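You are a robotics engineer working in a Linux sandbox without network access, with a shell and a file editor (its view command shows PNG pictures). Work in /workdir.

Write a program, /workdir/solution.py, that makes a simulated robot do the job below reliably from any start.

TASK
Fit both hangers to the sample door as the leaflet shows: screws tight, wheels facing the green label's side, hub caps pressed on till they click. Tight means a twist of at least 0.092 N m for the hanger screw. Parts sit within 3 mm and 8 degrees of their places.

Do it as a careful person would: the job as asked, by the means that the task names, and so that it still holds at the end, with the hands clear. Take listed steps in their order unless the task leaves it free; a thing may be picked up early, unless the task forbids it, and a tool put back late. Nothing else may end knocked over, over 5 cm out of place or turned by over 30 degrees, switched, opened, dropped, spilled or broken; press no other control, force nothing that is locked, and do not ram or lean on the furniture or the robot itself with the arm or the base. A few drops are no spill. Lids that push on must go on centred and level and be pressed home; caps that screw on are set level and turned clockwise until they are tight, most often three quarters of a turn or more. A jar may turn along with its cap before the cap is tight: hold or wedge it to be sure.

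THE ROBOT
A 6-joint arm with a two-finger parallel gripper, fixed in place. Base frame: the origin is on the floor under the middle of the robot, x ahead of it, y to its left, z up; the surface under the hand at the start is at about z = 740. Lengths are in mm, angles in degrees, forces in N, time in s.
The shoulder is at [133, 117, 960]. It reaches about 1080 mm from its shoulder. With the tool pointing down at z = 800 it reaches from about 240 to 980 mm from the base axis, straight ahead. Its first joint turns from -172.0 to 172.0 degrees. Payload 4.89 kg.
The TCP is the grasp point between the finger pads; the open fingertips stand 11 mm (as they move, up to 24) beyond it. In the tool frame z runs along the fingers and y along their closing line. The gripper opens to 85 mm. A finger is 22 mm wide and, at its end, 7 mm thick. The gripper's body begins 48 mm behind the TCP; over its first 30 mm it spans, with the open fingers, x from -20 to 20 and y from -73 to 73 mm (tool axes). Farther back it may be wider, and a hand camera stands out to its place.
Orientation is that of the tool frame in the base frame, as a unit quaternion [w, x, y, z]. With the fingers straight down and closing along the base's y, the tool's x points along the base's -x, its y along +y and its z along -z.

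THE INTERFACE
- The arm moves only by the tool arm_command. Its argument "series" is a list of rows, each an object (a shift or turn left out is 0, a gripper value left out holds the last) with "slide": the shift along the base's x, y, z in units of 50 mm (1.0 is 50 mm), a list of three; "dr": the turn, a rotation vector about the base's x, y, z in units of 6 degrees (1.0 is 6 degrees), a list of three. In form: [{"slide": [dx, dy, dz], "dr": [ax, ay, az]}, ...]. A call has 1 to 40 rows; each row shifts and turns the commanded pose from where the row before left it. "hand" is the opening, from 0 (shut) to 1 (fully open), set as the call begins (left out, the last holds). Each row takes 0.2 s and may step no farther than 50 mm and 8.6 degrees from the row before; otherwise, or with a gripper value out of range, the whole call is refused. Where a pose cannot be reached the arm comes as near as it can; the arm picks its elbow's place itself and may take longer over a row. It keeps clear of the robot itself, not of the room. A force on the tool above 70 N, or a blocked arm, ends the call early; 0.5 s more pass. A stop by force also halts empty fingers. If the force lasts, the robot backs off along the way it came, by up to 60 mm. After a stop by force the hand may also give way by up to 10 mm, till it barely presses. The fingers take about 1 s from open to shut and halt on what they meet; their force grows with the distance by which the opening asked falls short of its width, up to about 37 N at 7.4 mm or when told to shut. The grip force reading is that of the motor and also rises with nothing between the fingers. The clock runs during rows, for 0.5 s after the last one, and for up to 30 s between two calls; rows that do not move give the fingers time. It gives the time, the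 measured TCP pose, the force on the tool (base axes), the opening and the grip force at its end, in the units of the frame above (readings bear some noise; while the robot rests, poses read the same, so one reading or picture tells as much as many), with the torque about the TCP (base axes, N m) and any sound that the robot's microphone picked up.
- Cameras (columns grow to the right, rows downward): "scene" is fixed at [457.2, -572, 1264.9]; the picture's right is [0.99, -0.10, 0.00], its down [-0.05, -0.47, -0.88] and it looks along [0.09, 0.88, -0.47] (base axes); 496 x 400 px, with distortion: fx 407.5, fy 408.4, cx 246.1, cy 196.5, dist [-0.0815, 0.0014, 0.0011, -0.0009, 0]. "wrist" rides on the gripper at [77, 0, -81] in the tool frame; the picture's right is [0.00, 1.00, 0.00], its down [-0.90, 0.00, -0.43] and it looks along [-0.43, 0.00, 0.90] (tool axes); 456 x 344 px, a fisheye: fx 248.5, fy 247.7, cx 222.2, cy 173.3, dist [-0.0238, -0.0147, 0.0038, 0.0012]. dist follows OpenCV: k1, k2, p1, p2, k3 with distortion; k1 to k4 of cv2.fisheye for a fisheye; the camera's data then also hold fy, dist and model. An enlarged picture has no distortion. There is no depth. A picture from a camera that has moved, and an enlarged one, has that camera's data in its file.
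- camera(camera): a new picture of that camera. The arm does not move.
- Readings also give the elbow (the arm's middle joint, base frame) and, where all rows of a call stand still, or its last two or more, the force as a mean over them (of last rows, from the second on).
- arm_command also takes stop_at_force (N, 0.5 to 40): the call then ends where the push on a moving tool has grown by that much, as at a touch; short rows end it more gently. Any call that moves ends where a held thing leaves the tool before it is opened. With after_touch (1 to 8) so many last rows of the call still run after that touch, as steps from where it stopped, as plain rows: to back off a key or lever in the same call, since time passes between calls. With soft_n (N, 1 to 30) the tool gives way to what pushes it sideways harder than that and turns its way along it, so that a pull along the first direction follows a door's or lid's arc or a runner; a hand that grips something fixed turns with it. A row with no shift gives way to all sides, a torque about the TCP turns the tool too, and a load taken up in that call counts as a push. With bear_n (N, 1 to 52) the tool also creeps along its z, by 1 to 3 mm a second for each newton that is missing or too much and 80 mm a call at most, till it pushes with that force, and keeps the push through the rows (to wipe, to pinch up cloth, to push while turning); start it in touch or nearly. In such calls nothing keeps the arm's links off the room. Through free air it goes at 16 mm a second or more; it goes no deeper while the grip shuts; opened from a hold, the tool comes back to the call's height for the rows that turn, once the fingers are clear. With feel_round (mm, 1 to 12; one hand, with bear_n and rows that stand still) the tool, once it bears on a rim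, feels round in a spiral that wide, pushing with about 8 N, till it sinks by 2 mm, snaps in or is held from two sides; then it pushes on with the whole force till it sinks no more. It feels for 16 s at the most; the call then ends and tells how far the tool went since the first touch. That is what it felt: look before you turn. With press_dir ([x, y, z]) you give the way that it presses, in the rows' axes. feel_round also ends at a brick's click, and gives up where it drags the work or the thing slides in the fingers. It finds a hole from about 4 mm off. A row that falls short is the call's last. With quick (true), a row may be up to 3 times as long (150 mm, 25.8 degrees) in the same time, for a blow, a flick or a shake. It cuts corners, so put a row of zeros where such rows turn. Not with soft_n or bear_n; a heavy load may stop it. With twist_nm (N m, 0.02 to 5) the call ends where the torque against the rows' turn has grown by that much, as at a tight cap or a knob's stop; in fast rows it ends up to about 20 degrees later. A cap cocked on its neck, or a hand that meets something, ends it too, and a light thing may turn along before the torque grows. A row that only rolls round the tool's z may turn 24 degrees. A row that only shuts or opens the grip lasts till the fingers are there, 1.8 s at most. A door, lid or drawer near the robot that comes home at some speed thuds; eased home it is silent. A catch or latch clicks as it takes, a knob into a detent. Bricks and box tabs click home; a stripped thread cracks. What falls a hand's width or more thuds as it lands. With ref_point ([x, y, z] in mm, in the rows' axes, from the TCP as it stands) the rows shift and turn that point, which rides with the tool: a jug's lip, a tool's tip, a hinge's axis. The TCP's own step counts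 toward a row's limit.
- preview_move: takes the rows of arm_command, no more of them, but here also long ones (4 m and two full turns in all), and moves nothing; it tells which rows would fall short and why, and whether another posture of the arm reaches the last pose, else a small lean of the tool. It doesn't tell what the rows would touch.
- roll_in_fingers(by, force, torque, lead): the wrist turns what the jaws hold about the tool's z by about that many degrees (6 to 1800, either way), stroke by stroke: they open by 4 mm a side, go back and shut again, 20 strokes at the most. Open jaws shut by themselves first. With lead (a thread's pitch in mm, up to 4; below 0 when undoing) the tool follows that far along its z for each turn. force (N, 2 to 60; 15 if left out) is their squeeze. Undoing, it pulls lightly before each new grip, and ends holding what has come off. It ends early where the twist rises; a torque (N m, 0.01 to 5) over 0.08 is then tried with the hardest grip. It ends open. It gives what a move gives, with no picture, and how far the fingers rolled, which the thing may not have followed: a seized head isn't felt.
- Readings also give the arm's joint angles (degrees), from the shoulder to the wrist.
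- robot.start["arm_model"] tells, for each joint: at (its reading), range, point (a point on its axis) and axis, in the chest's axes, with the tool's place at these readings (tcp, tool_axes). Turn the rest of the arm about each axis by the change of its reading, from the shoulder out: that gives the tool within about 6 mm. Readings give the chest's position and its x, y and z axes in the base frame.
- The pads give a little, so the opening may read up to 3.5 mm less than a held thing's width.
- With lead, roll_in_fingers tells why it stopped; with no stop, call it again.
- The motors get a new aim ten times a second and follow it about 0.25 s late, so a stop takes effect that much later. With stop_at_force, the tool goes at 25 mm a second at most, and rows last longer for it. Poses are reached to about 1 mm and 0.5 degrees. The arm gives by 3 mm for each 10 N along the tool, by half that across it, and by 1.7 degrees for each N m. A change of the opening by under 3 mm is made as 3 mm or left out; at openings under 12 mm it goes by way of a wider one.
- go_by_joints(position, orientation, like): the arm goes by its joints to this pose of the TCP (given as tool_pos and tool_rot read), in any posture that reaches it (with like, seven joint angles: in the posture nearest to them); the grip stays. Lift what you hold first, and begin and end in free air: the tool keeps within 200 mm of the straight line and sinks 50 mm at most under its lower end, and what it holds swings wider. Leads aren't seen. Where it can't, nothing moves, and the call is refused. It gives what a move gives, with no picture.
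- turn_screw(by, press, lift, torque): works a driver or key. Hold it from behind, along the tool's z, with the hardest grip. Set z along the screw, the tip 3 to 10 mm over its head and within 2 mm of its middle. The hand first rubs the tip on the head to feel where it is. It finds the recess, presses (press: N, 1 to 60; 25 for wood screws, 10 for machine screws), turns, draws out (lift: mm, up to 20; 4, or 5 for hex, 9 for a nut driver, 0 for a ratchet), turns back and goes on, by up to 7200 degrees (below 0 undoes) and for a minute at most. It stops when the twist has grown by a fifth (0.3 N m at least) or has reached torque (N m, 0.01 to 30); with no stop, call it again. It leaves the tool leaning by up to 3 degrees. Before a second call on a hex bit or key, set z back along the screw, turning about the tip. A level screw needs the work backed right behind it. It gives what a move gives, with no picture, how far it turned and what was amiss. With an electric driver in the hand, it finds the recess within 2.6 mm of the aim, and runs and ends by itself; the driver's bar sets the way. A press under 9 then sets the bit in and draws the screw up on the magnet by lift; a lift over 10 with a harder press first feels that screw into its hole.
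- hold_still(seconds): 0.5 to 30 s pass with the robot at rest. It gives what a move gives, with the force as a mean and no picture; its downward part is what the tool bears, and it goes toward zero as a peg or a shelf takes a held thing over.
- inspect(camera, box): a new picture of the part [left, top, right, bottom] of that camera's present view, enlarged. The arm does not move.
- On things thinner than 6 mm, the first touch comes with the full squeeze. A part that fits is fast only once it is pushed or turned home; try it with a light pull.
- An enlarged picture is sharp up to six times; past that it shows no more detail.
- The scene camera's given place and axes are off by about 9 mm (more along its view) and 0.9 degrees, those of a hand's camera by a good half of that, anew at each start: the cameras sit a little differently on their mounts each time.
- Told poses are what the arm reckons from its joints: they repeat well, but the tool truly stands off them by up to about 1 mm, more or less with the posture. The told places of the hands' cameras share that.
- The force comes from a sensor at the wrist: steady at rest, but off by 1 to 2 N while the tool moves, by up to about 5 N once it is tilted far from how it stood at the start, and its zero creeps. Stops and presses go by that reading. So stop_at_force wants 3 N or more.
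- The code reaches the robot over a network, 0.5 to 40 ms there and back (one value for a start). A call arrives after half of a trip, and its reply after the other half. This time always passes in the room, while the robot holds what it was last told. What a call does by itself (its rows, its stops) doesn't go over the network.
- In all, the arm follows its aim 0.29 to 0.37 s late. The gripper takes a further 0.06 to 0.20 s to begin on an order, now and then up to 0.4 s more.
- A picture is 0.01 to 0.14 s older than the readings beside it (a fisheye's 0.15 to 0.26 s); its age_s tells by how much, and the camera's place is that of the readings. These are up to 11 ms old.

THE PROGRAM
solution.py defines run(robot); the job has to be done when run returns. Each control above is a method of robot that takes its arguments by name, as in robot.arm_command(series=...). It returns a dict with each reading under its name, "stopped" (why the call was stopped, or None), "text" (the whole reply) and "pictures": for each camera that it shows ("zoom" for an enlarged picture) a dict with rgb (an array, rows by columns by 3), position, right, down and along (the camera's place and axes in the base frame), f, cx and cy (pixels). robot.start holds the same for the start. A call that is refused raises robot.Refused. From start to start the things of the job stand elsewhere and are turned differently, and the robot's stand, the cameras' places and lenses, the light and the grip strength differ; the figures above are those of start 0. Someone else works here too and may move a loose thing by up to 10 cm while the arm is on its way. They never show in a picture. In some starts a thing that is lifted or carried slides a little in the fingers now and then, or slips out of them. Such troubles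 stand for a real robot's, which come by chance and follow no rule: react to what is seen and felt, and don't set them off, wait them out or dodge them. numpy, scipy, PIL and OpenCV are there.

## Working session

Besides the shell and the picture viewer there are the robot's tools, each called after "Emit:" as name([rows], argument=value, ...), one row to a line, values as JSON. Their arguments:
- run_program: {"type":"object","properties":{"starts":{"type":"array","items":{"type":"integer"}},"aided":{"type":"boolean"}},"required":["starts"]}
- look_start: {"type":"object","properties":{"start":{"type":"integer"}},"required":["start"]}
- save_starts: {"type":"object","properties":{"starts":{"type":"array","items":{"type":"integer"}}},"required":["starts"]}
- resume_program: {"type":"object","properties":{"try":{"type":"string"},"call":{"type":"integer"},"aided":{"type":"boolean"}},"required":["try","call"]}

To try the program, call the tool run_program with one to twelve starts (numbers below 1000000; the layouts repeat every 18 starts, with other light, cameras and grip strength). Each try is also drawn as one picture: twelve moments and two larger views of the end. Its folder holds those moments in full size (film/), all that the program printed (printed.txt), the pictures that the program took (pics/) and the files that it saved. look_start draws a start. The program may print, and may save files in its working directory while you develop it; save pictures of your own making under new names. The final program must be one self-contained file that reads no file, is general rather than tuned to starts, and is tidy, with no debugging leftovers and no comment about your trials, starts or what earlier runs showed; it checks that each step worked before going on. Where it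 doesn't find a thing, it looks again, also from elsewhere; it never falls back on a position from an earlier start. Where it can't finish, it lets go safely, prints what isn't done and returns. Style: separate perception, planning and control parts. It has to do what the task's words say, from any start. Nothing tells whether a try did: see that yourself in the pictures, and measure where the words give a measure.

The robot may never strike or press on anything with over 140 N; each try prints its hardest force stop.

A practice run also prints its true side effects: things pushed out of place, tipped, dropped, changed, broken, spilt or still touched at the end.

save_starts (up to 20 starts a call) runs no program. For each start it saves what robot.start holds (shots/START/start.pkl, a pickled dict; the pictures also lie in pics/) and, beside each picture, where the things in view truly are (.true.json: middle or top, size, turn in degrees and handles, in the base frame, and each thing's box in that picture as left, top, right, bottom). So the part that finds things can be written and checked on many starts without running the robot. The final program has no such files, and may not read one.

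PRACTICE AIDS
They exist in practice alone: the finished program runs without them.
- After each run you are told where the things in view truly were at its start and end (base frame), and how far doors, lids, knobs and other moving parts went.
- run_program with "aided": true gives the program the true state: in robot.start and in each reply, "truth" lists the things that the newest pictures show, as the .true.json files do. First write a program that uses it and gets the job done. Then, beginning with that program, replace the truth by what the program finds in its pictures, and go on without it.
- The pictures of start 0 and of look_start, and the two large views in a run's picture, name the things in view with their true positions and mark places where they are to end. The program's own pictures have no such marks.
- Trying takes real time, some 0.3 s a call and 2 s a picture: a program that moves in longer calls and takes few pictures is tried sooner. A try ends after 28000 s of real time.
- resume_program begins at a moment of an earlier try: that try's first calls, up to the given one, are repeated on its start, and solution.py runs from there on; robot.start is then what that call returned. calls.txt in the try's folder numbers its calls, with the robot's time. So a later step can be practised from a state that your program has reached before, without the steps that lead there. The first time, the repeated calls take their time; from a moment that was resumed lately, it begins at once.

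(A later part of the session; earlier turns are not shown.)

```bash
cd /workdir; cat src/a_geometry.py src/b_parts.py
```

```text
import itertools
from collections import namedtuple

import cv2
import numpy as np
from scipy import ndimage
from scipy.optimize import least_squares
from scipy.spatial import ConvexHull
from scipy.spatial.transform import Rotation

# =====================================================================================
# Geometry: poses are 4 x 4 matrices, lengths mm, angles degrees
# =====================================================================================

X, Y, Z = np.eye(3)
DOWN = np.diag([-1.0, 1.0, -1.0])


def unit(v):
    v = np.asarray(v, float)
    return v / np.maximum(np.linalg.norm(v, axis=-1, keepdims=True), 1e-12)


def norm(v):
    return float(np.linalg.norm(v))


def rot(axis, degrees):
    return Rotation.from_rotvec(unit(axis) * np.radians(degrees)).as_matrix()


def axis_turns(axis, degrees):
    return Rotation.from_rotvec(np.radians(degrees)[:, None] * axis).as_matrix()


def turn_vector(R):
    return np.degrees(Rotation.from_matrix(R[:3, :3]).as_rotvec())


def pose(p=(0, 0, 0), R=None):
    T = np.eye(4)
    T[:3, 3] = p
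    if R is not None:
        T[:3, :3] = R
    return T


def turned(axis, degrees):
    return pose(R=rot(axis, degrees))


def small_pose(x):
    """The pose for a shift x[:3] and a rotation vector x[3:6]."""
    return pose(x[:3], Rotation.from_rotvec(np.radians(x[3:6])).as_matrix())


def inv(T):
    return pose(-T[:3, :3].T @ T[:3, 3], T[:3, :3].T)


def carry(T, points):
    return np.asarray(points, float) @ T[:3, :3].T + T[:3, 3]


def shifted(T, d):
    return pose(T[:3, 3] + d, T[:3, :3])


def blend(A, B, t):
    w = turn_vector(B[:3, :3] @ A[:3, :3].T)
    return pose(A[:3, 3] + t * (B[:3, 3] - A[:3, 3]), small_pose(np.r_[0, 0, 0, t * w])[:3, :3] @ A[:3, :3])


def angle_between(a, b):
    return float(np.degrees(np.arccos(np.clip(unit(a) @ unit(b), -1, 1))))


def swing(a, b):
    """The shortest rotation that takes direction a to direction b."""
    axis = np.cross(a, b)
    if norm(axis) < 1e-9:
        axis = np.cross(a, X if abs(unit(a)[0]) < 0.9 else Y)
    return rot(axis, angle_between(a, b))


def heading(v):
    return float(np.degrees(np.arctan2(v[1], v[0])))


def wrap(degrees):
    return (degrees + 180.0) % 360.0 - 180.0


def box(x, y, z):
    """Corners of a box; each argument is a (low, high) pair or a half width."""
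    spans = [(-s, s) if np.isscalar(s) else s for s in (x, y, z)]
    return np.array(list(itertools.product(*spans)), float)


def ring(r, z, at=(0, 0), n=36):
    a = np.arange(n) * 2 * np.pi / n
    return np.c_[at[0] + r * np.cos(a), at[1] + r * np.sin(a), np.full(n, float(z))]


def lathe(*profile, n=36):
    return np.vstack([ring(r, z, n=n) for r, z in profile])


def frame(hx, hy, z, at=(0, 0)):
    return np.array([[-hx, -hy, z], [hx, -hy, z], [hx, hy, z], [-hx, hy, z]], float) + [at[0], at[1], 0]


class Shape:
    """A union of convex solids, with sample points along its edges and along marks on its faces."""

    def __init__(self, solids, marks=(), step=1.0):
        self.solids, self.planes, samples = [], [], []
        for corners in solids:
            hull = ConvexHull(corners)
            self.solids.append(corners[hull.vertices])
            self.planes.append(np.unique(hull.equations.round(5), axis=0))
            normals = hull.equations[:, :3]
            for i, others in enumerate(hull.neighbors):
                for k, j in enumerate(others):
                    bend = normals[i] @ normals[j]
                    if j > i and bend < 0.99999:
                        a, b = corners[np.delete(hull.simplices[i], k)]
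                        samples += self._along(a, b, normals[i], normals[j], bend < 0.9, step)
        first_mark = len(samples)
        for outline, normal in marks:
            for a, b in zip(outline, np.roll(outline, -1, axis=0)):
                samples += self._along(a, b, normal, normal, True, step)
        table = np.array(samples)
        self.points, self.tangents, self.n1, self.n2 = (table[:, i:i + 3] for i in (0, 3, 6, 9))
        self.sharp, self.lengths = table[:, 12] > 0, table[:, 13]
        self.exposed = self.points.copy()
        sunk = np.maximum(-self.distance(self.points[first_mark:]), 0)
        self.exposed[first_mark:] += self.n1[first_mark:] * sunk[:, None]
        self.corners = np.vstack(self.solids)
        self.middle = (self.corners.min(0) + self.corners.max(0)) / 2
        self.radius = float(np.linalg.norm(self.corners - self.middle, axis=1).max())

    @staticmethod
    def _along(a, b, n1, n2, sharp, step):
        length = norm(b - a)
        n = max(1, round(length / step))
        return [np.r_[a + (b - a) * (i + 0.5) / n, (b - a) / length, n1, n2, sharp, length / n] for i in range(n)]

    def hides(self, points, eye, margin=-0.15):
        """Which points (own frame) have this shape between them and the eye."""
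        hidden = np.zeros(len(points), bool)
        for planes in self.planes:
            height = points @ planes[:, :3].T + planes[:, 3] - margin
            rate = (eye - points) @ planes[:, :3].T
            t = -height / np.where(np.abs(rate) < 1e-9, 1e-9, rate)
            enter = np.where(rate <= -1e-9, t, 0).max(1)
            leave = np.where(rate > -1e-9, t, 1).min(1)
            hidden |= np.maximum(enter, 0) < np.minimum(leave, 1)
        return hidden

    def visible(self, eye):
        """Indices of the edge samples that show from the eye (own frame)."""
        to_eye = eye - self.points
        f1, f2 = (to_eye * self.n1).sum(1) > 0, (to_eye * self.n2).sum(1) > 0
        index = np.flatnonzero((f1 != f2) | (self.sharp & f1))
        return index[~self.hides(self.exposed[index], eye)]

    def distance(self, points):
        """A lower bound of the distance of each point (own frame) from the shape."""
        return np.min([(points @ p[:, :3].T + p[:, 3]).max(1) for p in self.planes], axis=0)


class Boxes:
    """A set of oriented boxes."""

    def __init__(self, centres, axes, halves):
        self.centres, self.halves = np.reshape(centres, (-1, 3)), np.reshape(halves, (-1, 3))
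        self.axes = np.reshape(axes, (-1, 3, 3))

    @staticmethod
    def round(*clouds, grow=0.0):
        low, high = (np.array([f(c, axis=0) for c in clouds]) for f in (np.min, np.max))
        return Boxes((low + high) / 2, [np.eye(3)] * len(clouds), (high - low) / 2 + grow)

    def at(self, T):
        return Boxes(carry(T, self.centres), T[:3, :3] @ self.axes, self.halves)

    @staticmethod
    def join(*sets):
        return Boxes(*(np.concatenate([getattr(boxes, k) for boxes in sets]) for k in ("centres", "axes", "halves")))

    def gaps(self, centres, axes, halves, far=40.0):
        """For each of the given boxes, a lower bound of its distance from this set (far at the most)."""
        local = np.einsum("noi,oij->noj", centres[:, None] - self.centres, self.axes)
        rough = np.linalg.norm(np.maximum(np.abs(local) - self.halves, 0), axis=2) - np.linalg.norm(halves, axis=1)[:, None]
        n, o = np.nonzero(rough < far)
        C = np.swapaxes(self.axes[o], 1, 2) @ axes[n]
        A, t, mine, theirs = np.abs(C), local[n, o], self.halves[o], halves[n]
        gap = np.maximum((np.abs(t) - mine - np.einsum("mij,mj->mi", A, theirs)).max(1),
                         (np.abs(np.einsum("mij,mi->mj", C, t)) - theirs - np.einsum("mij,mi->mj", A, mine)).max(1))
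        a, b = [1, 2, 0], [2, 0, 1]
        apart = (np.abs(t[:, b, None] * C[:, a] - t[:, a, None] * C[:, b]) - mine[:, a, None] * A[:, b] - mine[:, b, None] * A[:, a]
                 - theirs[:, None, a] * A[:, :, b] - theirs[:, None, b] * A[:, :, a])
        length = np.sqrt(np.maximum(1 - C * C, 1e-9))
        gap = np.maximum(gap, np.where(length > 0.02, apart / length, -far).max((1, 2)))
        out = np.full(len(centres), far)
        np.minimum.at(out, n, gap)
        return out

    def hide(self, points, eye):
        """Which points have one of the boxes between them and the eye."""
        start = np.einsum("noi,oij->noj", points[:, None] - self.centres, self.axes)
        run = np.einsum("noi,oij->noj", np.broadcast_to((eye - points)[:, None], start.shape), self.axes)
        run = np.where(np.abs(run) < 1e-9, 1e-9, run)
        a, b = (-self.halves - start) / run, (self.halves - start) / run
        return (np.maximum(np.minimum(a, b).max(2), 0) < np.minimum(np.maximum(a, b).min(2), 1)).any(1)


# =====================================================================================
# The things of the job
# =====================================================================================

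TABLE = 740.0

# The door has its origin midway between the floors of its recesses, x along it and y toward the label's side.
DOOR_HEIGHT = 101.8
RECESSES, HOLES = (115.0, -115.0), (28.0, -28.0)
LABEL = np.array([[x, 17.5, z] for x, z in ((-45, -52.8), (45, -52.8), (45, -26.8), (-45, -26.8))])
DOOR = Shape([box(180, 17.5, (-96, 3))],
             [(LABEL, Y)] + [(frame(38.5, 13.5, 3, (x, 0)), Z) for x in RECESSES]
             + [(ring(2.6, 0, (x + dx, 0), 18), Z) for x in RECESSES for dx in HOLES], step=1.5)
DOOR_FEET = Shape([box(x, y, (-DOOR_HEIGHT, z)) for x in ((110, 150), (-150, -110)) for y, z in ((55, -97.5), (22, -56))]
                  + [lathe((5, -98), (5, -94), n=8) + [x, y, 0] for x in (-130, 130) for y in (-42, 42)], step=100)

# The part of the table, round the door, that is searched; and where the arm does not go.
WORK_SPACE = box((-560, 540), (-430, 260), (-150, 700))
NO_GO = Boxes.round(box(2000, (-900, -430), 2000), box((540, 900), 2000, 2000), box((-1500, -560), (-900, -100), (-200, 200)))

# The leaflet has its origin at the middle of its foot and leans back, away from y.
LEAFLET_LEAN = pose([0, 0, 1], rot(X, 29.6))
LEAFLET = Shape([np.vstack([carry(LEAFLET_LEAN, box(210, (-1.5, 0), (0, 301))), box(210, (-195, -193), (0, 1))])], step=100)
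LEAFLET_BOXES = Boxes.join(Boxes.round(box(213, (-90, 3), (0, 304))).at(LEAFLET_LEAN), Boxes.round(box(213, (-198, -110), (0, 180))))

BRACKET = Shape([box(38, 13, (0, 3)), box(13, 7.5, (3, 27))],
                [(frame(10, 4.5, 27), Z)] + [(ring(3.15, z, (x, 0), 18), n) for x in HOLES for z, n in ((3, Z), (0, -Z))])
POST = Shape([np.vstack([lathe((9.5, 0), (9.5, 8)), box(9.5, (-43, 0), (0, 8)), box(8.5, (-44, 0), (1, 7))]),
              lathe((6.5, 8), (6.5, 12.2)), lathe((4, 12.2), (4, 22.4)), lathe((2.8, 22.4), (2.8, 28), (1.8, 30))])
WHEEL = Shape([lathe((15.1, 0), (17, 2.2), (17, 7.8), (15.1, 10))], [(ring(4.35, 10), Z), (ring(4.35, 0), -Z)])
CAP = Shape([lathe((8, 0), (8, 9.8), (6.8, 11))], [(ring(3, 0, n=20), -Z)])
SCREW = Shape([lathe((4.6, 0), (4.6, 2.9), (2.9, 4.1), n=24), lathe((2.45, 0), (2.45, -14.7), (1.6, -16), n=24)], step=0.6)


def rounded_box(half, low, high, r):
    """Corners of an upright square bar with rounded edges."""
    quarter = np.radians([0, 22.5, 45, 67.5, 90])
    ball = np.array([(np.cos(a) * np.cos(b), np.sin(a) * np.cos(b), np.sin(b)) for a in quarter for b in quarter]) * r
    corners = [(ball + [half - r, half - r, 0]) * [sx, sy, sz] + [0, 0, z]
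               for sx in (-1, 1) for sy in (-1, 1) for sz, z in ((-1, low + r), (1, high - r))]
    return np.unique(np.vstack(corners).round(4), axis=0)


# The driver has its origin at the tip, and its way bar along x.
DRIVER_LENGTH, DRIVER_WIDTH = 220.0, 41.4
DRIVER = Shape([rounded_box(DRIVER_WIDTH / 2, 114, DRIVER_LENGTH, 5.5), lathe((6, 86), (14, 95), (14, 114), n=24),
                lathe((0.6, 0), (2.4, 3.5), (2.4, 14), n=16), lathe((3, 16), (3, 86), n=16)],
               [(frame(*half, DRIVER_LENGTH), Z) for half in ((5.2, 1.2), (1.2, 5.2))], step=1.5)
DRIVER_BOXES = Boxes.round(*DRIVER.solids, box(31, 4, (98, 107)))
BLOCK_HEIGHT, IN_BLOCK = 70.0, pose([0, 0, 5.5])
TOOL_BLOCK = Shape([box(35, 52.5, (0, BLOCK_HEIGHT))], [(ring(4.8, BLOCK_HEIGHT, n=20), Z)], step=1.5)
PARKED_DRIVER = Shape([carry(IN_BLOCK, solid) for solid in DRIVER.solids] + TOOL_BLOCK.solids, step=2)

Grip = namedtuple("Grip", "centre axis width")


class Kind:
    """A kind of loose part.

    rests: how it can lie, the usual way first; twins: the turns that leave it looking the same;
    grips: where it can be pinched, the best first; lean: the tool's best lean for that;
    colour: a test of its redness, yellowness and brightness against the table's."""

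    def __init__(self, name, shape, rests, twins, grips, lean, colour):
        self.name, self.shape, self.twins, self.lean, self.colour = name, shape, twins, lean, colour
        self.rests = [pose([*-(R @ shape.middle)[:2], -(shape.corners @ R[2]).min()], R) for R in rests]
        self.grips = [Grip(np.array(centre, float), axis, width) for centre, axis, width in grips]
        self.round = len(twins) > 2


UPRIGHT, OVER, ON_END = np.eye(3), rot(X, 180), rot(Y, 90)
SPINS = [turned(Z, a) for a in range(0, 360, 15)]
BRACKETS = Kind("bracket", BRACKET, [UPRIGHT, rot(X, 102.9), OVER, rot(Y, 136.2)], SPINS[::12],
                [((0, 0, 21), X, 26), ((0, 0, 21), Y, 15), ((0, 0, 1.5), X, 76)], 0,
                lambda red, yellow, bright: red < 0.35 and (yellow > 0.2 or bright > 0.3))
SCREWS = Kind("screw", SCREW, [rot(Y, 82), OVER], SPINS, [((0, 0, 1.45), Y, 9.2)], 48,
              lambda red, yellow, bright: abs(red) < 0.15 and yellow < 0.2)
POSTS = Kind("post", POST, [UPRIGHT, ON_END, rot(Y, -90), rot(X, 153.4)], SPINS[:1], [((0, -3, 4), X, 19), ((0, -17, 4), Y, 53.5)], 45,
             lambda red, yellow, bright: abs(red) < 0.15 and yellow < 0.2)
WHEELS = Kind("wheel", WHEEL, [UPRIGHT, ON_END], SPINS + [spin @ pose([0, 0, 10], OVER) for spin in SPINS], [((0, 0, 5), Y, 34)], 38,
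              lambda red, yellow, bright: red < 0.2 and yellow < 0.3 and bright > 0.05)
CAPS = Kind("cap", CAP, [UPRIGHT, ON_END, OVER], SPINS, [((0, 0, 6), Y, 16)], 38, lambda red, yellow, bright: red > 0.35)
KINDS = [BRACKETS, SCREWS, POSTS, WHEELS, CAPS]

# Where a part goes: its pose on the door, the way and depth that it goes in, the site of what takes it,
# the side play at the mouth, and the forces with which it is tried.
Site = namedtuple("Site", "name kind place way depth host play forces")
SCREW_STANDING, SCREW_TIGHT, TIGHT_TWIST = 15.3, 3.0, 0.092


def leaflet_sites():
    """The sites in the order of the leaflet."""
    sites = []
    for side, x in zip(("left", "right"), RECESSES):
        post = pose([x, -4, 47], np.c_[-X, Z, Y])
        sites += [Site(f"{side} bracket", BRACKETS, pose([x, 0, 0]), -Z, 3.0, "door", 0.35, (3,))]
        sites += [Site(f"{side} bracket's {which} screw", SCREWS, pose([x + dx, 0, SCREW_STANDING]), -Z, 3.7, f"{side} bracket", 1.3, (3,))
                  for which, dx in zip(("left", "right"), HOLES)]
        sites += [Site(f"{side} post", POSTS, post, -Z, 24.0, f"{side} bracket", 1.2, (4, 8, 12)),
                  Site(f"{side} wheel", WHEELS, post @ pose([0, 0, 12.3]), -Y, 17.7, f"{side} post", 1.0, (4, 7, 10)),
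                  Site(f"{side} cap", CAPS, post @ pose([0, 0, 22.5]), -Y, 7.5, f"{side} wheel", 1.0, (3, 5))]
    return sorted(sites, key=lambda site: KINDS.index(site.kind))


def finger_reach(opening):
    """How far the fingertips stand beyond the TCP."""
    return float(np.sqrt(57.5 ** 2 - ((opening - 11) / 2) ** 2) - 33.3)


def finger_solids(opening):
    """Pad, pad holder and knuckle of both fingers, in the tool frame."""
    tip, y = finger_reach(opening), opening / 2
    one = [box(11, (y, y + 7.5), (tip - 37.5, tip)), box(7.5, (y + 7, y + 14), (tip - 40, tip - 6.5)),
           box(14, (y + 1, y + 24), (tip - 58, tip - 38.5))]
    return one + [corners * [1, -1, 1] for corners in one]


def link_solids(opening):
    """The gripper's palm and the links that carry the fingers."""
    width = 62 + 11 * opening / 85
    return [box(20, width, (-95, -45)), box(20, min(width, opening / 2 + 38), (-45, finger_reach(opening) - 54))]


def hand_boxes(*openings):
    """The fingers at these openings, the gripper's body, the camera and the last wrist link."""
    body = [box(38, 38, (-200, -92)), box((-56, -32), 17, (-127, -88)), box((63, 103), 14, (-124, -84)),
            box((35, 70), 8, (-132, -100)), box(42, 42, (-300, -200))]
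    fingers = [solid for opening in openings for solid in finger_solids(opening)]
    return Boxes.join(Boxes.round(*fingers), Boxes.round(*link_solids(max(openings)), grow=1), Boxes.round(*body, grow=4))


def hand_blockers(opening, tool):
    """What the hand hides from its own camera."""
    return [(Shape(finger_solids(opening), step=100), tool, 0.5), (Shape(link_solids(opening), step=100), tool, 1.0)]


class Thing:
    """A shape at a pose; with a kind where it is a part of the job."""

    def __init__(self, shape, T, kind=None, boxes=None):
        self.shape, self.T, self.kind = shape, T, kind
        self.own_boxes = boxes or Boxes.round(*shape.solids)
        self.troubles = 0

    @property
    def boxes(self):
        return self.own_boxes.at(self.T)

    @property
    def middle(self):
        return carry(self.T, self.shape.middle)

    @property
    def bottom(self):
        return carry(self.T, self.shape.corners)[:, 2].min()

    def gap(self, points):
        """How far points are from the thing."""
        return self.shape.distance(carry(inv(self.T), np.atleast_2d(points))).reshape(np.shape(points)[:-1])


class Bench:
    """What is known of the table: the things that have a place, by name, and those that lie loose."""

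    def __init__(self):
        self.table, self.placed, self.loose = TABLE, {}, []

    @property
    def things(self):
        return [*self.placed.values(), *self.loose]

    @property
    def door(self):
        return self.placed["door"].T

    def parts(self, kind):
        return [thing for thing in self.loose if thing.kind is kind]

    def add(self, new):
        """Note a loose thing. Of two that overlap, a part counts before a thing of no kind, then the larger."""
        def rank(thing):
            return thing.kind is not None, thing.shape.radius

        rivals = [old for old in self.loose if new.gap(old.middle) < 3 or old.gap(new.middle) < 3]
        self.forget(*(old for old in rivals if rank(old) <= rank(new)))
        if all(rank(old) <= rank(new) or (old.kind and not new.kind and old.gap(new.middle) > 3) for old in rivals):
            self.loose.append(new)

    def forget(self, *things):
        self.loose = [thing for thing in self.loose if thing not in things]
        self.placed = {name: thing for name, thing in self.placed.items() if thing not in things}

    def cells(self, step=20.0):
        """Points all over the work space, on the table and clear of what has its place there."""
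        low, high = WORK_SPACE.min(0) + 25, WORK_SPACE.max(0) - 15
        x, y = (v.ravel() for v in np.meshgrid(np.arange(low[0], high[0], step), np.arange(high[1], low[1], -step)))
        cells = carry(self.door, np.c_[x, y, 0 * x + 8 - DOOR_HEIGHT])
        return cells[np.all([thing.gap(cells) > 7 for thing in self.placed.values()], axis=0)]
```

```bash
cd /workdir; cat src/e_plan.py src/e_qgrasp.py
```

```text
# =====================================================================================
# Planning: the arm's joints, clearances and routes
# =====================================================================================

class Kinematics:
    """Closed-form joints of the arm, elbow up and wrist as at the start."""

    def __init__(self, start):
        model = start["arm_model"]
        chest, axes = np.array(start["chest position"]), np.array(model["axis"])
        points = np.array(model["point"]) + chest
        self.foot = points[0]
        self.offsets = (points - self.foot) @ axes[1]
        flat = points - self.offsets[:, None] * axes[1]
        self.upper, self.fore = norm(flat[3] - flat[1]), norm(flat[4] - flat[3])
        self.neck = float((points[5] - points[6]) @ axes[5])
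        self.hand = float((model["tcp"] + chest - points[5]) @ axes[6])
        self.limits = np.delete(np.array(model["range"]), 2, axis=0)

    def joints(self, poses):
        """Joint angles for each pose; not a number where it is out of reach."""
        tool_x, tool_z = poses[:, :3, 0], poses[:, :3, 2]
        centre = poses[:, :3, 3] - self.hand * tool_z - self.foot
        with np.errstate(invalid="ignore", divide="ignore"):
            q1 = np.arctan2(centre[:, 1], centre[:, 0]) - np.arcsin(self.offsets[5] / np.hypot(*centre[:, :2].T))
            out, side = np.c_[np.cos(q1), np.sin(q1), 0 * q1], np.c_[-np.sin(q1), np.cos(q1), 0 * q1]
            roll = np.arcsin(-(tool_z * side).sum(1))
            pitch = np.arctan2(-(tool_z * out).sum(1), -tool_z[:, 2])
            neck = np.cos(pitch)[:, None] * out - np.sin(pitch)[:, None] * Z
            wrist = centre - self.neck * neck
            r, z = (wrist * out).sum(1), wrist[:, 2]
            q3 = np.arccos((r * r + z * z - self.upper ** 2 - self.fore ** 2) / (2 * self.upper * self.fore))
            q2 = np.arctan2(r, z) - np.arctan2(self.fore * np.sin(q3), self.upper + self.fore * np.cos(q3))
            q6 = np.arctan2((tool_x * np.cross(neck, tool_z)).sum(1), -(tool_x * neck).sum(1))
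        return np.degrees(np.c_[q1, q2, q3, q2 + q3 - pitch, roll + np.pi / 2, q6])

    @staticmethod
    def wrist_axes(q):
        return axis_turns(Z, q[:, 0]) @ axis_turns(Y, q[:, 1] + q[:, 2] - q[:, 3])

    def orientation(self, q):
        return self.wrist_axes(q) @ axis_turns(-X, q[:, 4] - 90) @ DOWN @ axis_turns(Z, q[:, 5])

    def slack(self, q):
        """How many degrees each posture keeps from joint limits and from awkward postures."""
        room = np.minimum(q - self.limits[:, 0], self.limits[:, 1] - q).min(1)
        elbow_at_body = 2 * np.maximum(24 - q[:, 0], q[:, 1] + 13)
        awkward = np.min([q[:, 2] - 15, q[:, 4] - 15, 160 - q[:, 2], q[:, 3] + 20, 250 - q[:, 3], elbow_at_body], axis=0)
        return np.nan_to_num(np.minimum(room, awkward), nan=-90)

    def links(self, q):
        """Boxes round the upper arm, the forearm and two wrist housings."""
        turn = axis_turns(Z, q[:, 0])
        upper, fore, wrist = turn @ axis_turns(Y, q[:, 1]), turn @ axis_turns(Y, q[:, 1] + q[:, 2]), self.wrist_axes(q)
        elbow = self.foot + self.upper * upper[:, :, 2]
        end, side = elbow + self.fore * fore[:, :, 2], turn[:, :, 1]
        centres = [(self.foot + elbow) / 2 + self.offsets[1] * side, (elbow + end) / 2 + self.offsets[3] * side,
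                   end + 30 * side, end + self.offsets[5] * side + 15 * wrist[:, :, 0]]
        halves = [(60, 65, self.upper / 2 + 60), (48, 55, self.fore / 2 + 42), (45, 75, 45), (75, 45, 45)]
        return np.stack(centres, 1), np.stack([upper, fore, wrist, wrist], 1), np.array(halves, float)


class Planner:
    """Finds poses and routes that keep clear of what stands in the room."""

    def __init__(self, kinematics, bench):
        self.kinematics, self.bench = kinematics, bench
        self.zones = {"stand": Boxes.round(box((-300, 175), 200, (0, 810)), box((-100, 190), 200, (810, 1030)))}

    def obstacles(self, without=()):
        """The zones to keep out of and the things on the bench, but for the given zone names and things."""
        zones = [boxes for name, boxes in self.zones.items() if name not in without]
        return Boxes.join(*zones, *(thing.boxes for thing in self.bench.things if thing not in without))

    def clearance(self, poses, body, without=(), table_margin=0.0):
        """For each tool pose, the least gap between the arm with this body and the room; negative out of reach."""
        poses = np.reshape(poses, (-1, 4, 4))
        q = self.kinematics.joints(poses)
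        ok = self.kinematics.slack(q) > 2
        out = np.full(len(poses), -99.0)
        if not ok.any():
            return out
        poses, n = poses[ok], int(ok.sum())
        centres = np.einsum("nij,bj->nbi", poses[:, :3, :3], body.centres) + poses[:, None, :3, 3]
        hand = centres, poses[:, None, :3, :3] @ body.axes, body.halves
        least = []
        for (centres, axes, halves), skip, spare in ((hand, without, 0), (self.kinematics.links(q[ok]), ("stand",), 8)):
            halves = np.broadcast_to(halves, centres.shape)
            gaps = self.obstacles(skip).gaps(centres.reshape(-1, 3), axes.reshape(-1, 3, 3), halves.reshape(-1, 3))
            height = centres[..., 2] - (np.abs(axes[..., 2, :]) * halves).sum(2) - self.bench.table
            least += [gaps.reshape(n, -1).min(1) - spare, height.min(1) - spare + (0 if spare else table_margin)]
        out[ok] = np.min(least, axis=0)
        return out

    def line(self, A, B, step=10.0):
        """Poses from A to B: the TCP on a straight line, the tool turned so that no joint passes its end."""
        qa, qb = self.kinematics.joints(np.array([A, B]))
        if not np.isfinite([qa, qb]).all():
            return np.array([blend(A, B, t) for t in np.linspace(0, 1, 2 + int(norm(B[:3, 3] - A[:3, 3]) / step))])
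        direct = norm(turn_vector(B @ inv(A)))
        around = norm(np.r_[(qb - qa)[4], (qb - qa)[5] - (qb - qa)[0], (qb - qa)[1:4] @ [1, 1, -1]])
        t = np.linspace(0, 1, 2 + int(max(norm(B[:3, 3] - A[:3, 3]), 3.9 * max(direct, around)) / step))[:, None]
        poses = np.tile(np.eye(4), (len(t), 1, 1))
        poses[:, :3, 3] = A[:3, 3] + t * (B[:3, 3] - A[:3, 3])
        if around < 150 and around < 1.3 * direct + 15:
            poses[:, :3, :3] = Rotation.from_rotvec(t * np.radians(turn_vector(B @ inv(A)))).as_matrix() @ A[:3, :3]
            if self.smooth(poses):
                return poses
        poses[:, :3, :3] = self.kinematics.orientation(qa + t * (qb - qa))
        return poses

    def smooth(self, poses):
        q = self.kinematics.joints(poses)
        return bool(np.isfinite(q).all() and np.abs(np.diff(q, axis=0)).max() < 20 and self.kinematics.slack(q).min() > 0)

    def ways(self, A, B):
        """Lists of corner poses between A and B, the lowest and shortest first."""
        def raised(T, z):
            return pose([*T[:2, 3], max(z, T[2, 3])], T[:3, :3])

        def upright(T, z):
            q = self.kinematics.joints(T[None])
            q[:, 3], q[:, 4], q[:, 5] = q[:, 1] + q[:, 2], 90, np.clip(q[:, 5], -120, 120)
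            return pose([*T[:2, 3], z], self.kinematics.orientation(np.nan_to_num(q))[0])

        yield []
        top = max(A[2, 3], B[2, 3])
        heights = [top] + [z for z in self.bench.table + np.array([90, 130, 170, 210, 260, 310, 370, 440, 520]) if z > top + 10]
        for z in heights:
            yield [raised(A, z), raised(B, z)]
            yield [raised(A, z), pose(raised(B, z)[:3, 3], A[:3, :3]), raised(B, z)]
            yield [raised(A, z), pose(raised(A, z)[:3, 3], B[:3, :3]), raised(B, z)]
        for z in heights:
            yield [raised(A, z), upright(A, z), upright(B, z), raised(B, z)]
            backs = [shifted(T, -60 * T[:3, 2]) for T in (A, B)]
            yield [backs[0], raised(backs[0], z), raised(backs[1], z), backs[1]]
            yield [backs[0], upright(backs[0], z), upright(backs[1], z), backs[1]]
        chance = np.random.default_rng(0)
        for _ in range(60):
            z = chance.choice(heights)
            middle = upright(blend(A, B, chance.random()), z)
            middle = pose(middle[:3, 3] + chance.normal(0, 120, 3) * [1, 1, 0], rot(Z, chance.normal(0, 40)) @ middle[:3, :3])
            yield [raised(A, chance.choice(heights)), middle, raised(B, chance.choice(heights))]

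    def routes(self, A, B, body, without=(), margin=14.0):
        """Clear routes from A to B, each a list of straight legs (arrays of poses)."""
        ends = self.clearance([A, B], body, without)
        if ends[1] < 0:
            return
        for corners in self.ways(A, B):
            stops = [A] + [T for before, T in zip([A] + corners, corners + [B]) if not np.allclose(before, T, atol=1e-3)]
            legs = [self.line(*pair) for pair in zip(stops, stops[1:])]
            if not legs:
                yield []
                return
            poses = np.concatenate(legs)
            gone = np.r_[0, np.cumsum(np.linalg.norm(np.diff(poses[:, :3, 3], axis=0), axis=1))]
            wanted = np.minimum(margin, np.minimum(ends[0] + 0.15 * np.maximum(gone - 30, 0), ends[1] + 0.15 * np.maximum(gone[-1] - gone - 30, 0)))
            if self.smooth(poses) and (self.clearance(poses, body, without) >= wanted - 0.6).all():
                yield legs

    def viewpoints(self, point, radius, distance, mount, body, now, wish=Z, without=(), margin=18.0):
        """Tool poses with a free view of a ball, the best first. wish: the direction to look from."""
        sides = [Z] + [rot(Z, a) @ rot(Y, t) @ Z for t in (12, 24, 36, 48, 60, 75) for a in range(0, 360, 30 if t < 30 else 20)]
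        sides = np.array([unit(wish)] + sides)
        rim = point + np.vstack([ring(radius, 0, n=6), [0, 0, 0]])
        cameras, costs, screens = [], [], self.obstacles(("unknown", "litter", "walls", *without))
        for side in sides:
            for farther in (1.0, 1.25, 1.55, 1.9):
                eye = point + distance * farther * side
                hidden = screens.hide(rim, eye)
                cameras += [pose(eye, swing(Z, side) @ DOWN)] * bool(not hidden[-1])
                costs += [angle_between(side, wish) / 14 + 4 * (farther - 1) + 0.8 * hidden.sum()] * bool(not hidden[-1])
        rolls = np.array([turned(Z, a) @ inv(mount) for a in range(0, 360, 20)])
        poses = (np.reshape(cameras, (-1, 1, 4, 4)) @ rolls).reshape(-1, 4, 4)
        q = self.kinematics.joints(poses)
        slack = self.kinematics.slack(q)
        effort = np.nan_to_num(np.abs(q - self.kinematics.joints(now[None]))).max(1)
        costs = np.repeat(costs, len(rolls)) + effort / 130 + np.maximum(25 - slack, 0) / 10 + 2 * (1 + poses[:, 2, 2])
        order = [i for i in np.argsort(costs) if slack[i] > 6]
        for first in range(0, len(order), 200):
            batch = poses[order[first:first + 200]]
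            yield from batch[self.clearance(batch, body) > margin]


# =====================================================================================
# Planning: how to hold a part
# =====================================================================================

HOVER, STANDOFF, WITHDRAW, POKE_STANDOFF = 50.0, 22.0, 35.0, 14.0
PAD_GAP, PAD_BITE, FAIR_HOLD = 0.9, 10.0, 5.0
LEANS = (0, 12, 24, 31, 38, 45, 52)

# G: the part's pose in the tool frame; gap: the height of the pads' lowest corner over the table.
Hold = namedtuple("Hold", "G grip opening gap cost")


def pad_places(lean, height):
    """Where on a leaning pad, from its lower edge and from its tip, a point at that height may be pinched."""
    sin, cos = np.sin(np.radians(lean)), np.cos(np.radians(lean))
    if lean == 0:
        return [(side, min(height, PAD_BITE), 0.0 if side == 11 else 0.5) for side in (11, 3.5, 18.5)]
    side = min(11, height / (2 * sin))
    return [(side, min((height - side * sin) / cos, PAD_BITE), 0.0)]


class Grasper:
    """Chooses holds that are free both where a part lies and where it is to go."""

    def __init__(self, planner):
        self.planner, self.bench = planner, planner.bench

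    def awkwardness(self, poses):
        kinematics = self.planner.kinematics
        return np.maximum(20 - kinematics.slack(kinematics.joints(poses)), 0) / 12

    def tool_poses(self, kind, T):
        """Tool poses for all grips with a level closing line: pose, grip, gap and cost."""
        seen = set()
        for (rank, grip), twin, sign in itertools.product(enumerate(kind.grips), kind.twins, (1, -1)):
            grip = Grip(carry(twin, grip.centre), sign * twin[:3, :3] @ grip.axis, grip.width)
            centre, axis = carry(T, grip.centre), T[:3, :3] @ grip.axis
            key = rank, *grip.axis.round(2)
            if abs(axis[2]) > 0.05 or key in seen:
                continue
            seen.add(key)
            height = centre[2] - self.bench.table
            for lean, camera_low in itertools.product(LEANS, (False, True)):
                R = rot(Z, heading(axis) - 90) @ rot(Y, lean) @ DOWN @ rot(Z, 180 * camera_low)
                for side, depth, extra in pad_places(lean, height - PAD_GAP) if lean or not camera_low else ():
                    on_pad = np.array([(side - 11) * (-1 if camera_low else 1), 0, finger_reach(grip.width) - depth])
                    gap = height - side * np.sin(np.radians(lean)) - depth * np.cos(np.radians(lean))
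                    cost = abs(lean - kind.lean) / 12 + 2.0 * camera_low + 1.5 * rank + extra
                    yield pose(centre - R @ on_pad, R), grip, gap, cost

    def holds(self, part, former=None):
        """The holds that the hand can reach where the part lies, the best first."""
        options, holds = list(self.tool_poses(part.kind, part.T)), []
        for width, spare in itertools.product({option[1].width for option in options}, (12, 7)):
            chosen = [option for option in options if option[1].width == width]
            poses, opening = np.array([option[0] for option in chosen]), float(np.clip(width + spare, 15, 85))
            body, without = hand_boxes(opening, width), ("litter", part, former)
            room = np.min([self.planner.clearance(pose([0, 0, z]) @ poses, body, without, 6) for z in (0, HOVER / 2, HOVER)], axis=0)
            costs = np.maximum(5 - room, 0) / 2 + self.awkwardness(poses) + 1.2 * (spare < 10)
            holds += [Hold(inv(W) @ part.T, grip, opening, gap, cost + more)
                      for (W, grip, gap, cost), more, free in zip(chosen, costs, room) if free > 1]
        return sorted(holds, key=lambda hold: hold.cost)

    def goals(self, site, hold):
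        """The poses for a held part at its site that leave the hand free, with their costs, the best first."""
        homes = self.bench.door @ site.place @ np.array(site.kind.twins)
        poses, way = homes @ inv(hold.G), self.bench.door[:3, :3] @ site.way
        fine = np.flatnonzero(poses[:, 2, 2] < 0.2)
        homes, poses = homes[fine], poses[fine]
        outside, withdrawn = poses.copy(), poses @ pose([0, 0, -WITHDRAW])
        outside[:, :3, 3] -= way * (site.depth + STANDOFF)
        body = hand_boxes(hold.opening, hold.grip.width)
        room = np.min([self.planner.clearance(each, body) for each in (poses, outside, withdrawn)], axis=0)
        costs = np.maximum(4 - room, 0) / 3 + self.awkwardness(poses) + 2 * (1 + poses[:, 2, 2])
        return [(homes[i], costs[i]) for i in np.argsort(costs) if room[i] > 0.6]

    def direct_holds(self, part, site, former=None):
        """The holds with which a part can go straight to its site, the best first."""
        known, rated = {}, []
        for hold in self.holds(part, former):
            G = hold.G
            key = hold.opening, *(np.r_[G[:3, 2], G[:3, 3]] if part.kind.round else G.ravel()).round(1)
            if key not in known:
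                known[key] = self.goals(site, hold)[:1]
            rated += [hold._replace(cost=hold.cost + cost) for _, cost in known[key]]
        return sorted(rated, key=lambda hold: hold.cost)

    def pokes(self, point, way, now):
        """Tool poses that have the foremost edge of the shut fingertips at a point, the best first."""
        level = abs(way[2]) < 0.5
        sides = [unit(np.cross(way, Z))] if level else [rot(Z, a) @ X for a in range(0, 360, 30)]
        poses = []
        for side, lean, sign in itertools.product(sides, (38, 50, 62, 74) if level else (20,), (1, -1)):
            z = rot(side, -lean) @ way
            R = np.c_[np.cross(sign * side, z), sign * side, z]
            poses.append(pose(point - R @ [11 * np.sign(R[:, 0] @ way), 0, finger_reach(0)], R))
        poses = np.array(poses)
        room = self.planner.clearance(pose(-way * POKE_STANDOFF) @ poses, hand_boxes(0))
        costs = self.awkwardness(poses) + np.array([norm(turn_vector(W @ inv(now))) for W in poses]) / 40
        return [poses[i] for i in np.argsort(costs) if room[i] > 2]

    @staticmethod
    def laying(kind, hold, rest):
        """How a held part can be brought to lie that way with the hand above it: its pose and how far it has to drop."""
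        pads = np.vstack(finger_solids(hold.grip.width))
        for twin in kind.twins:
            W = rest @ twin @ inv(hold.G)
            if W[2, 2] < -0.5 and abs(W[2, 1]) < 0.05:
                drop = max(0.0, 0.5 - carry(W, pads)[:, 2].min())
                if drop < 10:
                    return rest @ twin, drop
        return None

    def set_downs(self, hold, lying, drop, spots):
        """Poses for a held part on free spots, the best first."""
        places = np.array([pose([*spot[:2], self.bench.table], rot(Z, yaw)) @ lying for spot in spots for yaw in range(0, 360, 30)])
        poses, body = pose([0, 0, drop]) @ places @ inv(hold.G), hand_boxes(hold.opening, hold.grip.width)
        room = np.min([self.planner.clearance(pose([0, 0, z]) @ poses, body, ("litter",), 12) for z in (0, HOVER)], axis=0)
        costs = self.awkwardness(poses) + np.repeat(np.arange(len(spots)), 12) / 10
        return [places[i] for i in np.argsort(costs) if room[i] > 7]

    def room(self, points, without=()):
        """How far points on the table are from the things there and from the bounds of the table's front half."""
        x, y, _ = carry(inv(self.bench.door), points).T
        bounds = [480 - np.abs(x), y + 190, WORK_SPACE[:, 1].max() - 30 - y]
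        return np.min(bounds + [thing.gap(points) for thing in self.bench.things if thing not in without], axis=0)

    def free_spots(self, near, without=()):
        """Spots on the table in front of the door with much room round them, the nearest first."""
        cells = self.bench.cells()
        cells = cells[carry(inv(self.bench.door), cells)[:, 1] > 0]
        spots = []
        for cell in cells[np.argsort(np.linalg.norm(cells - near, axis=1) / 12 - np.minimum(self.room(cells, without), 80))]:
            spots += [cell] * (len(spots) < 8 and all(norm(cell - spot) > 50 for spot in spots))
        return spots

    def staging(self, part, site):
        """A hold, a place and a drop for laying a part anew, so that it gets nearer to a good hold for its site."""
        kind, spots = part.kind, self.free_spots(part.middle, (part,))
        present = int(np.argmax([max(rest[2, :3] @ (part.T @ twin)[2, :3] for twin in kind.twins) for rest in kind.rests]))
        holds = self.holds(part)
        for rank, rest in enumerate(kind.rests[:present + 1]):
            layings = filter(lambda pair: pair[1], ((hold, self.laying(kind, hold, rest)) for hold in holds))
            for hold, (lying, drop) in itertools.islice(layings, 0, 60, 3):
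                for T in self.set_downs(hold, lying, drop, spots)[:60:5]:
                    if self.promising(Thing(kind.shape, T, kind), kind.rests[:rank], site, part):
                        return hold, T, drop
        return None

    def promising(self, part, better_rests, site, former):
        """Whether a part lying so could go on to its site, or be laid in a better way."""
        if better_rests:
            return any(self.laying(part.kind, hold, rest) for hold in self.holds(part, former) for rest in better_rests)
        return any(hold.cost < FAIR_HOLD for hold in self.direct_holds(part, site, former))

    def shoves(self, part):
        """Ways to push a part into the open with the shut fingers: the tool's first pose and its shift, the best first."""
        others, corners = self.planner.obstacles(("litter", part)), carry(part.T, part.shape.corners) - part.middle
        pads, options = np.vstack(finger_solids(0)[::3]), []
        pads = np.vstack([pads[pads[:, 2] > 10], pads[pads[:, 2] > 10] - [0, 0, 12]])
        for azimuth, length in itertools.product(range(0, 360, 15), (30, 50, 75)):
            way = rot(Z, azimuth) @ X
            swept = [part.boxes.at(pose(way * t)) for t in np.linspace(0, length, 7)]
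            gaps = [others.gaps(boxes.centres, boxes.axes, boxes.halves).min() for boxes in swept]
            gain = np.diff(np.minimum(self.room(part.middle + np.outer([0, length], way), (part,)), 70))[0]
            if min(gaps) < min(gaps[0], 3) - 0.5 or gain < 8:
                continue
            for turn, lean, flip in itertools.product(range(0, 360, 90), (0, 14, 30, 45), (0, 180)):
                R = rot(Z, azimuth + turn) @ rot(Y, lean) @ DOWN @ rot(Z, flip)
                tip = pads @ R.T
                low = tip[tip[:, 2] < tip[:, 2].min() + 3].mean(0)
                back = (corners @ way).min() - 3 - ((tip - low) @ way).max()
                p = [*(part.middle + back * way - low)[:2], part.bottom + 1.6 - tip[:, 2].min()]
                options.append((pose(p, R), way * (length - back + (corners @ way).min() - 7), lean / 30 + flip / 180 - gain / 10))
        if not options:
            return []
        poses, shifts, costs = (np.array(column) for column in zip(*options))
        stages = [poses + np.array([pose(t * d + [0, 0, z]) - np.eye(4) for d in shifts])
                  for t, z in ((0, HOVER), (0, HOVER / 2), (0, 0), (0.33, 0), (0.67, 0), (1, 0), (1, HOVER))]
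        room = np.min([self.planner.clearance(each, hand_boxes(0), ("litter", part), 6) for each in stages], axis=0)
        costs += np.maximum(5 - room, 0) / 2 + self.awkwardness(poses)
        return [(poses[i], shifts[i]) for i in np.argsort(costs) if room[i] > 1]
```

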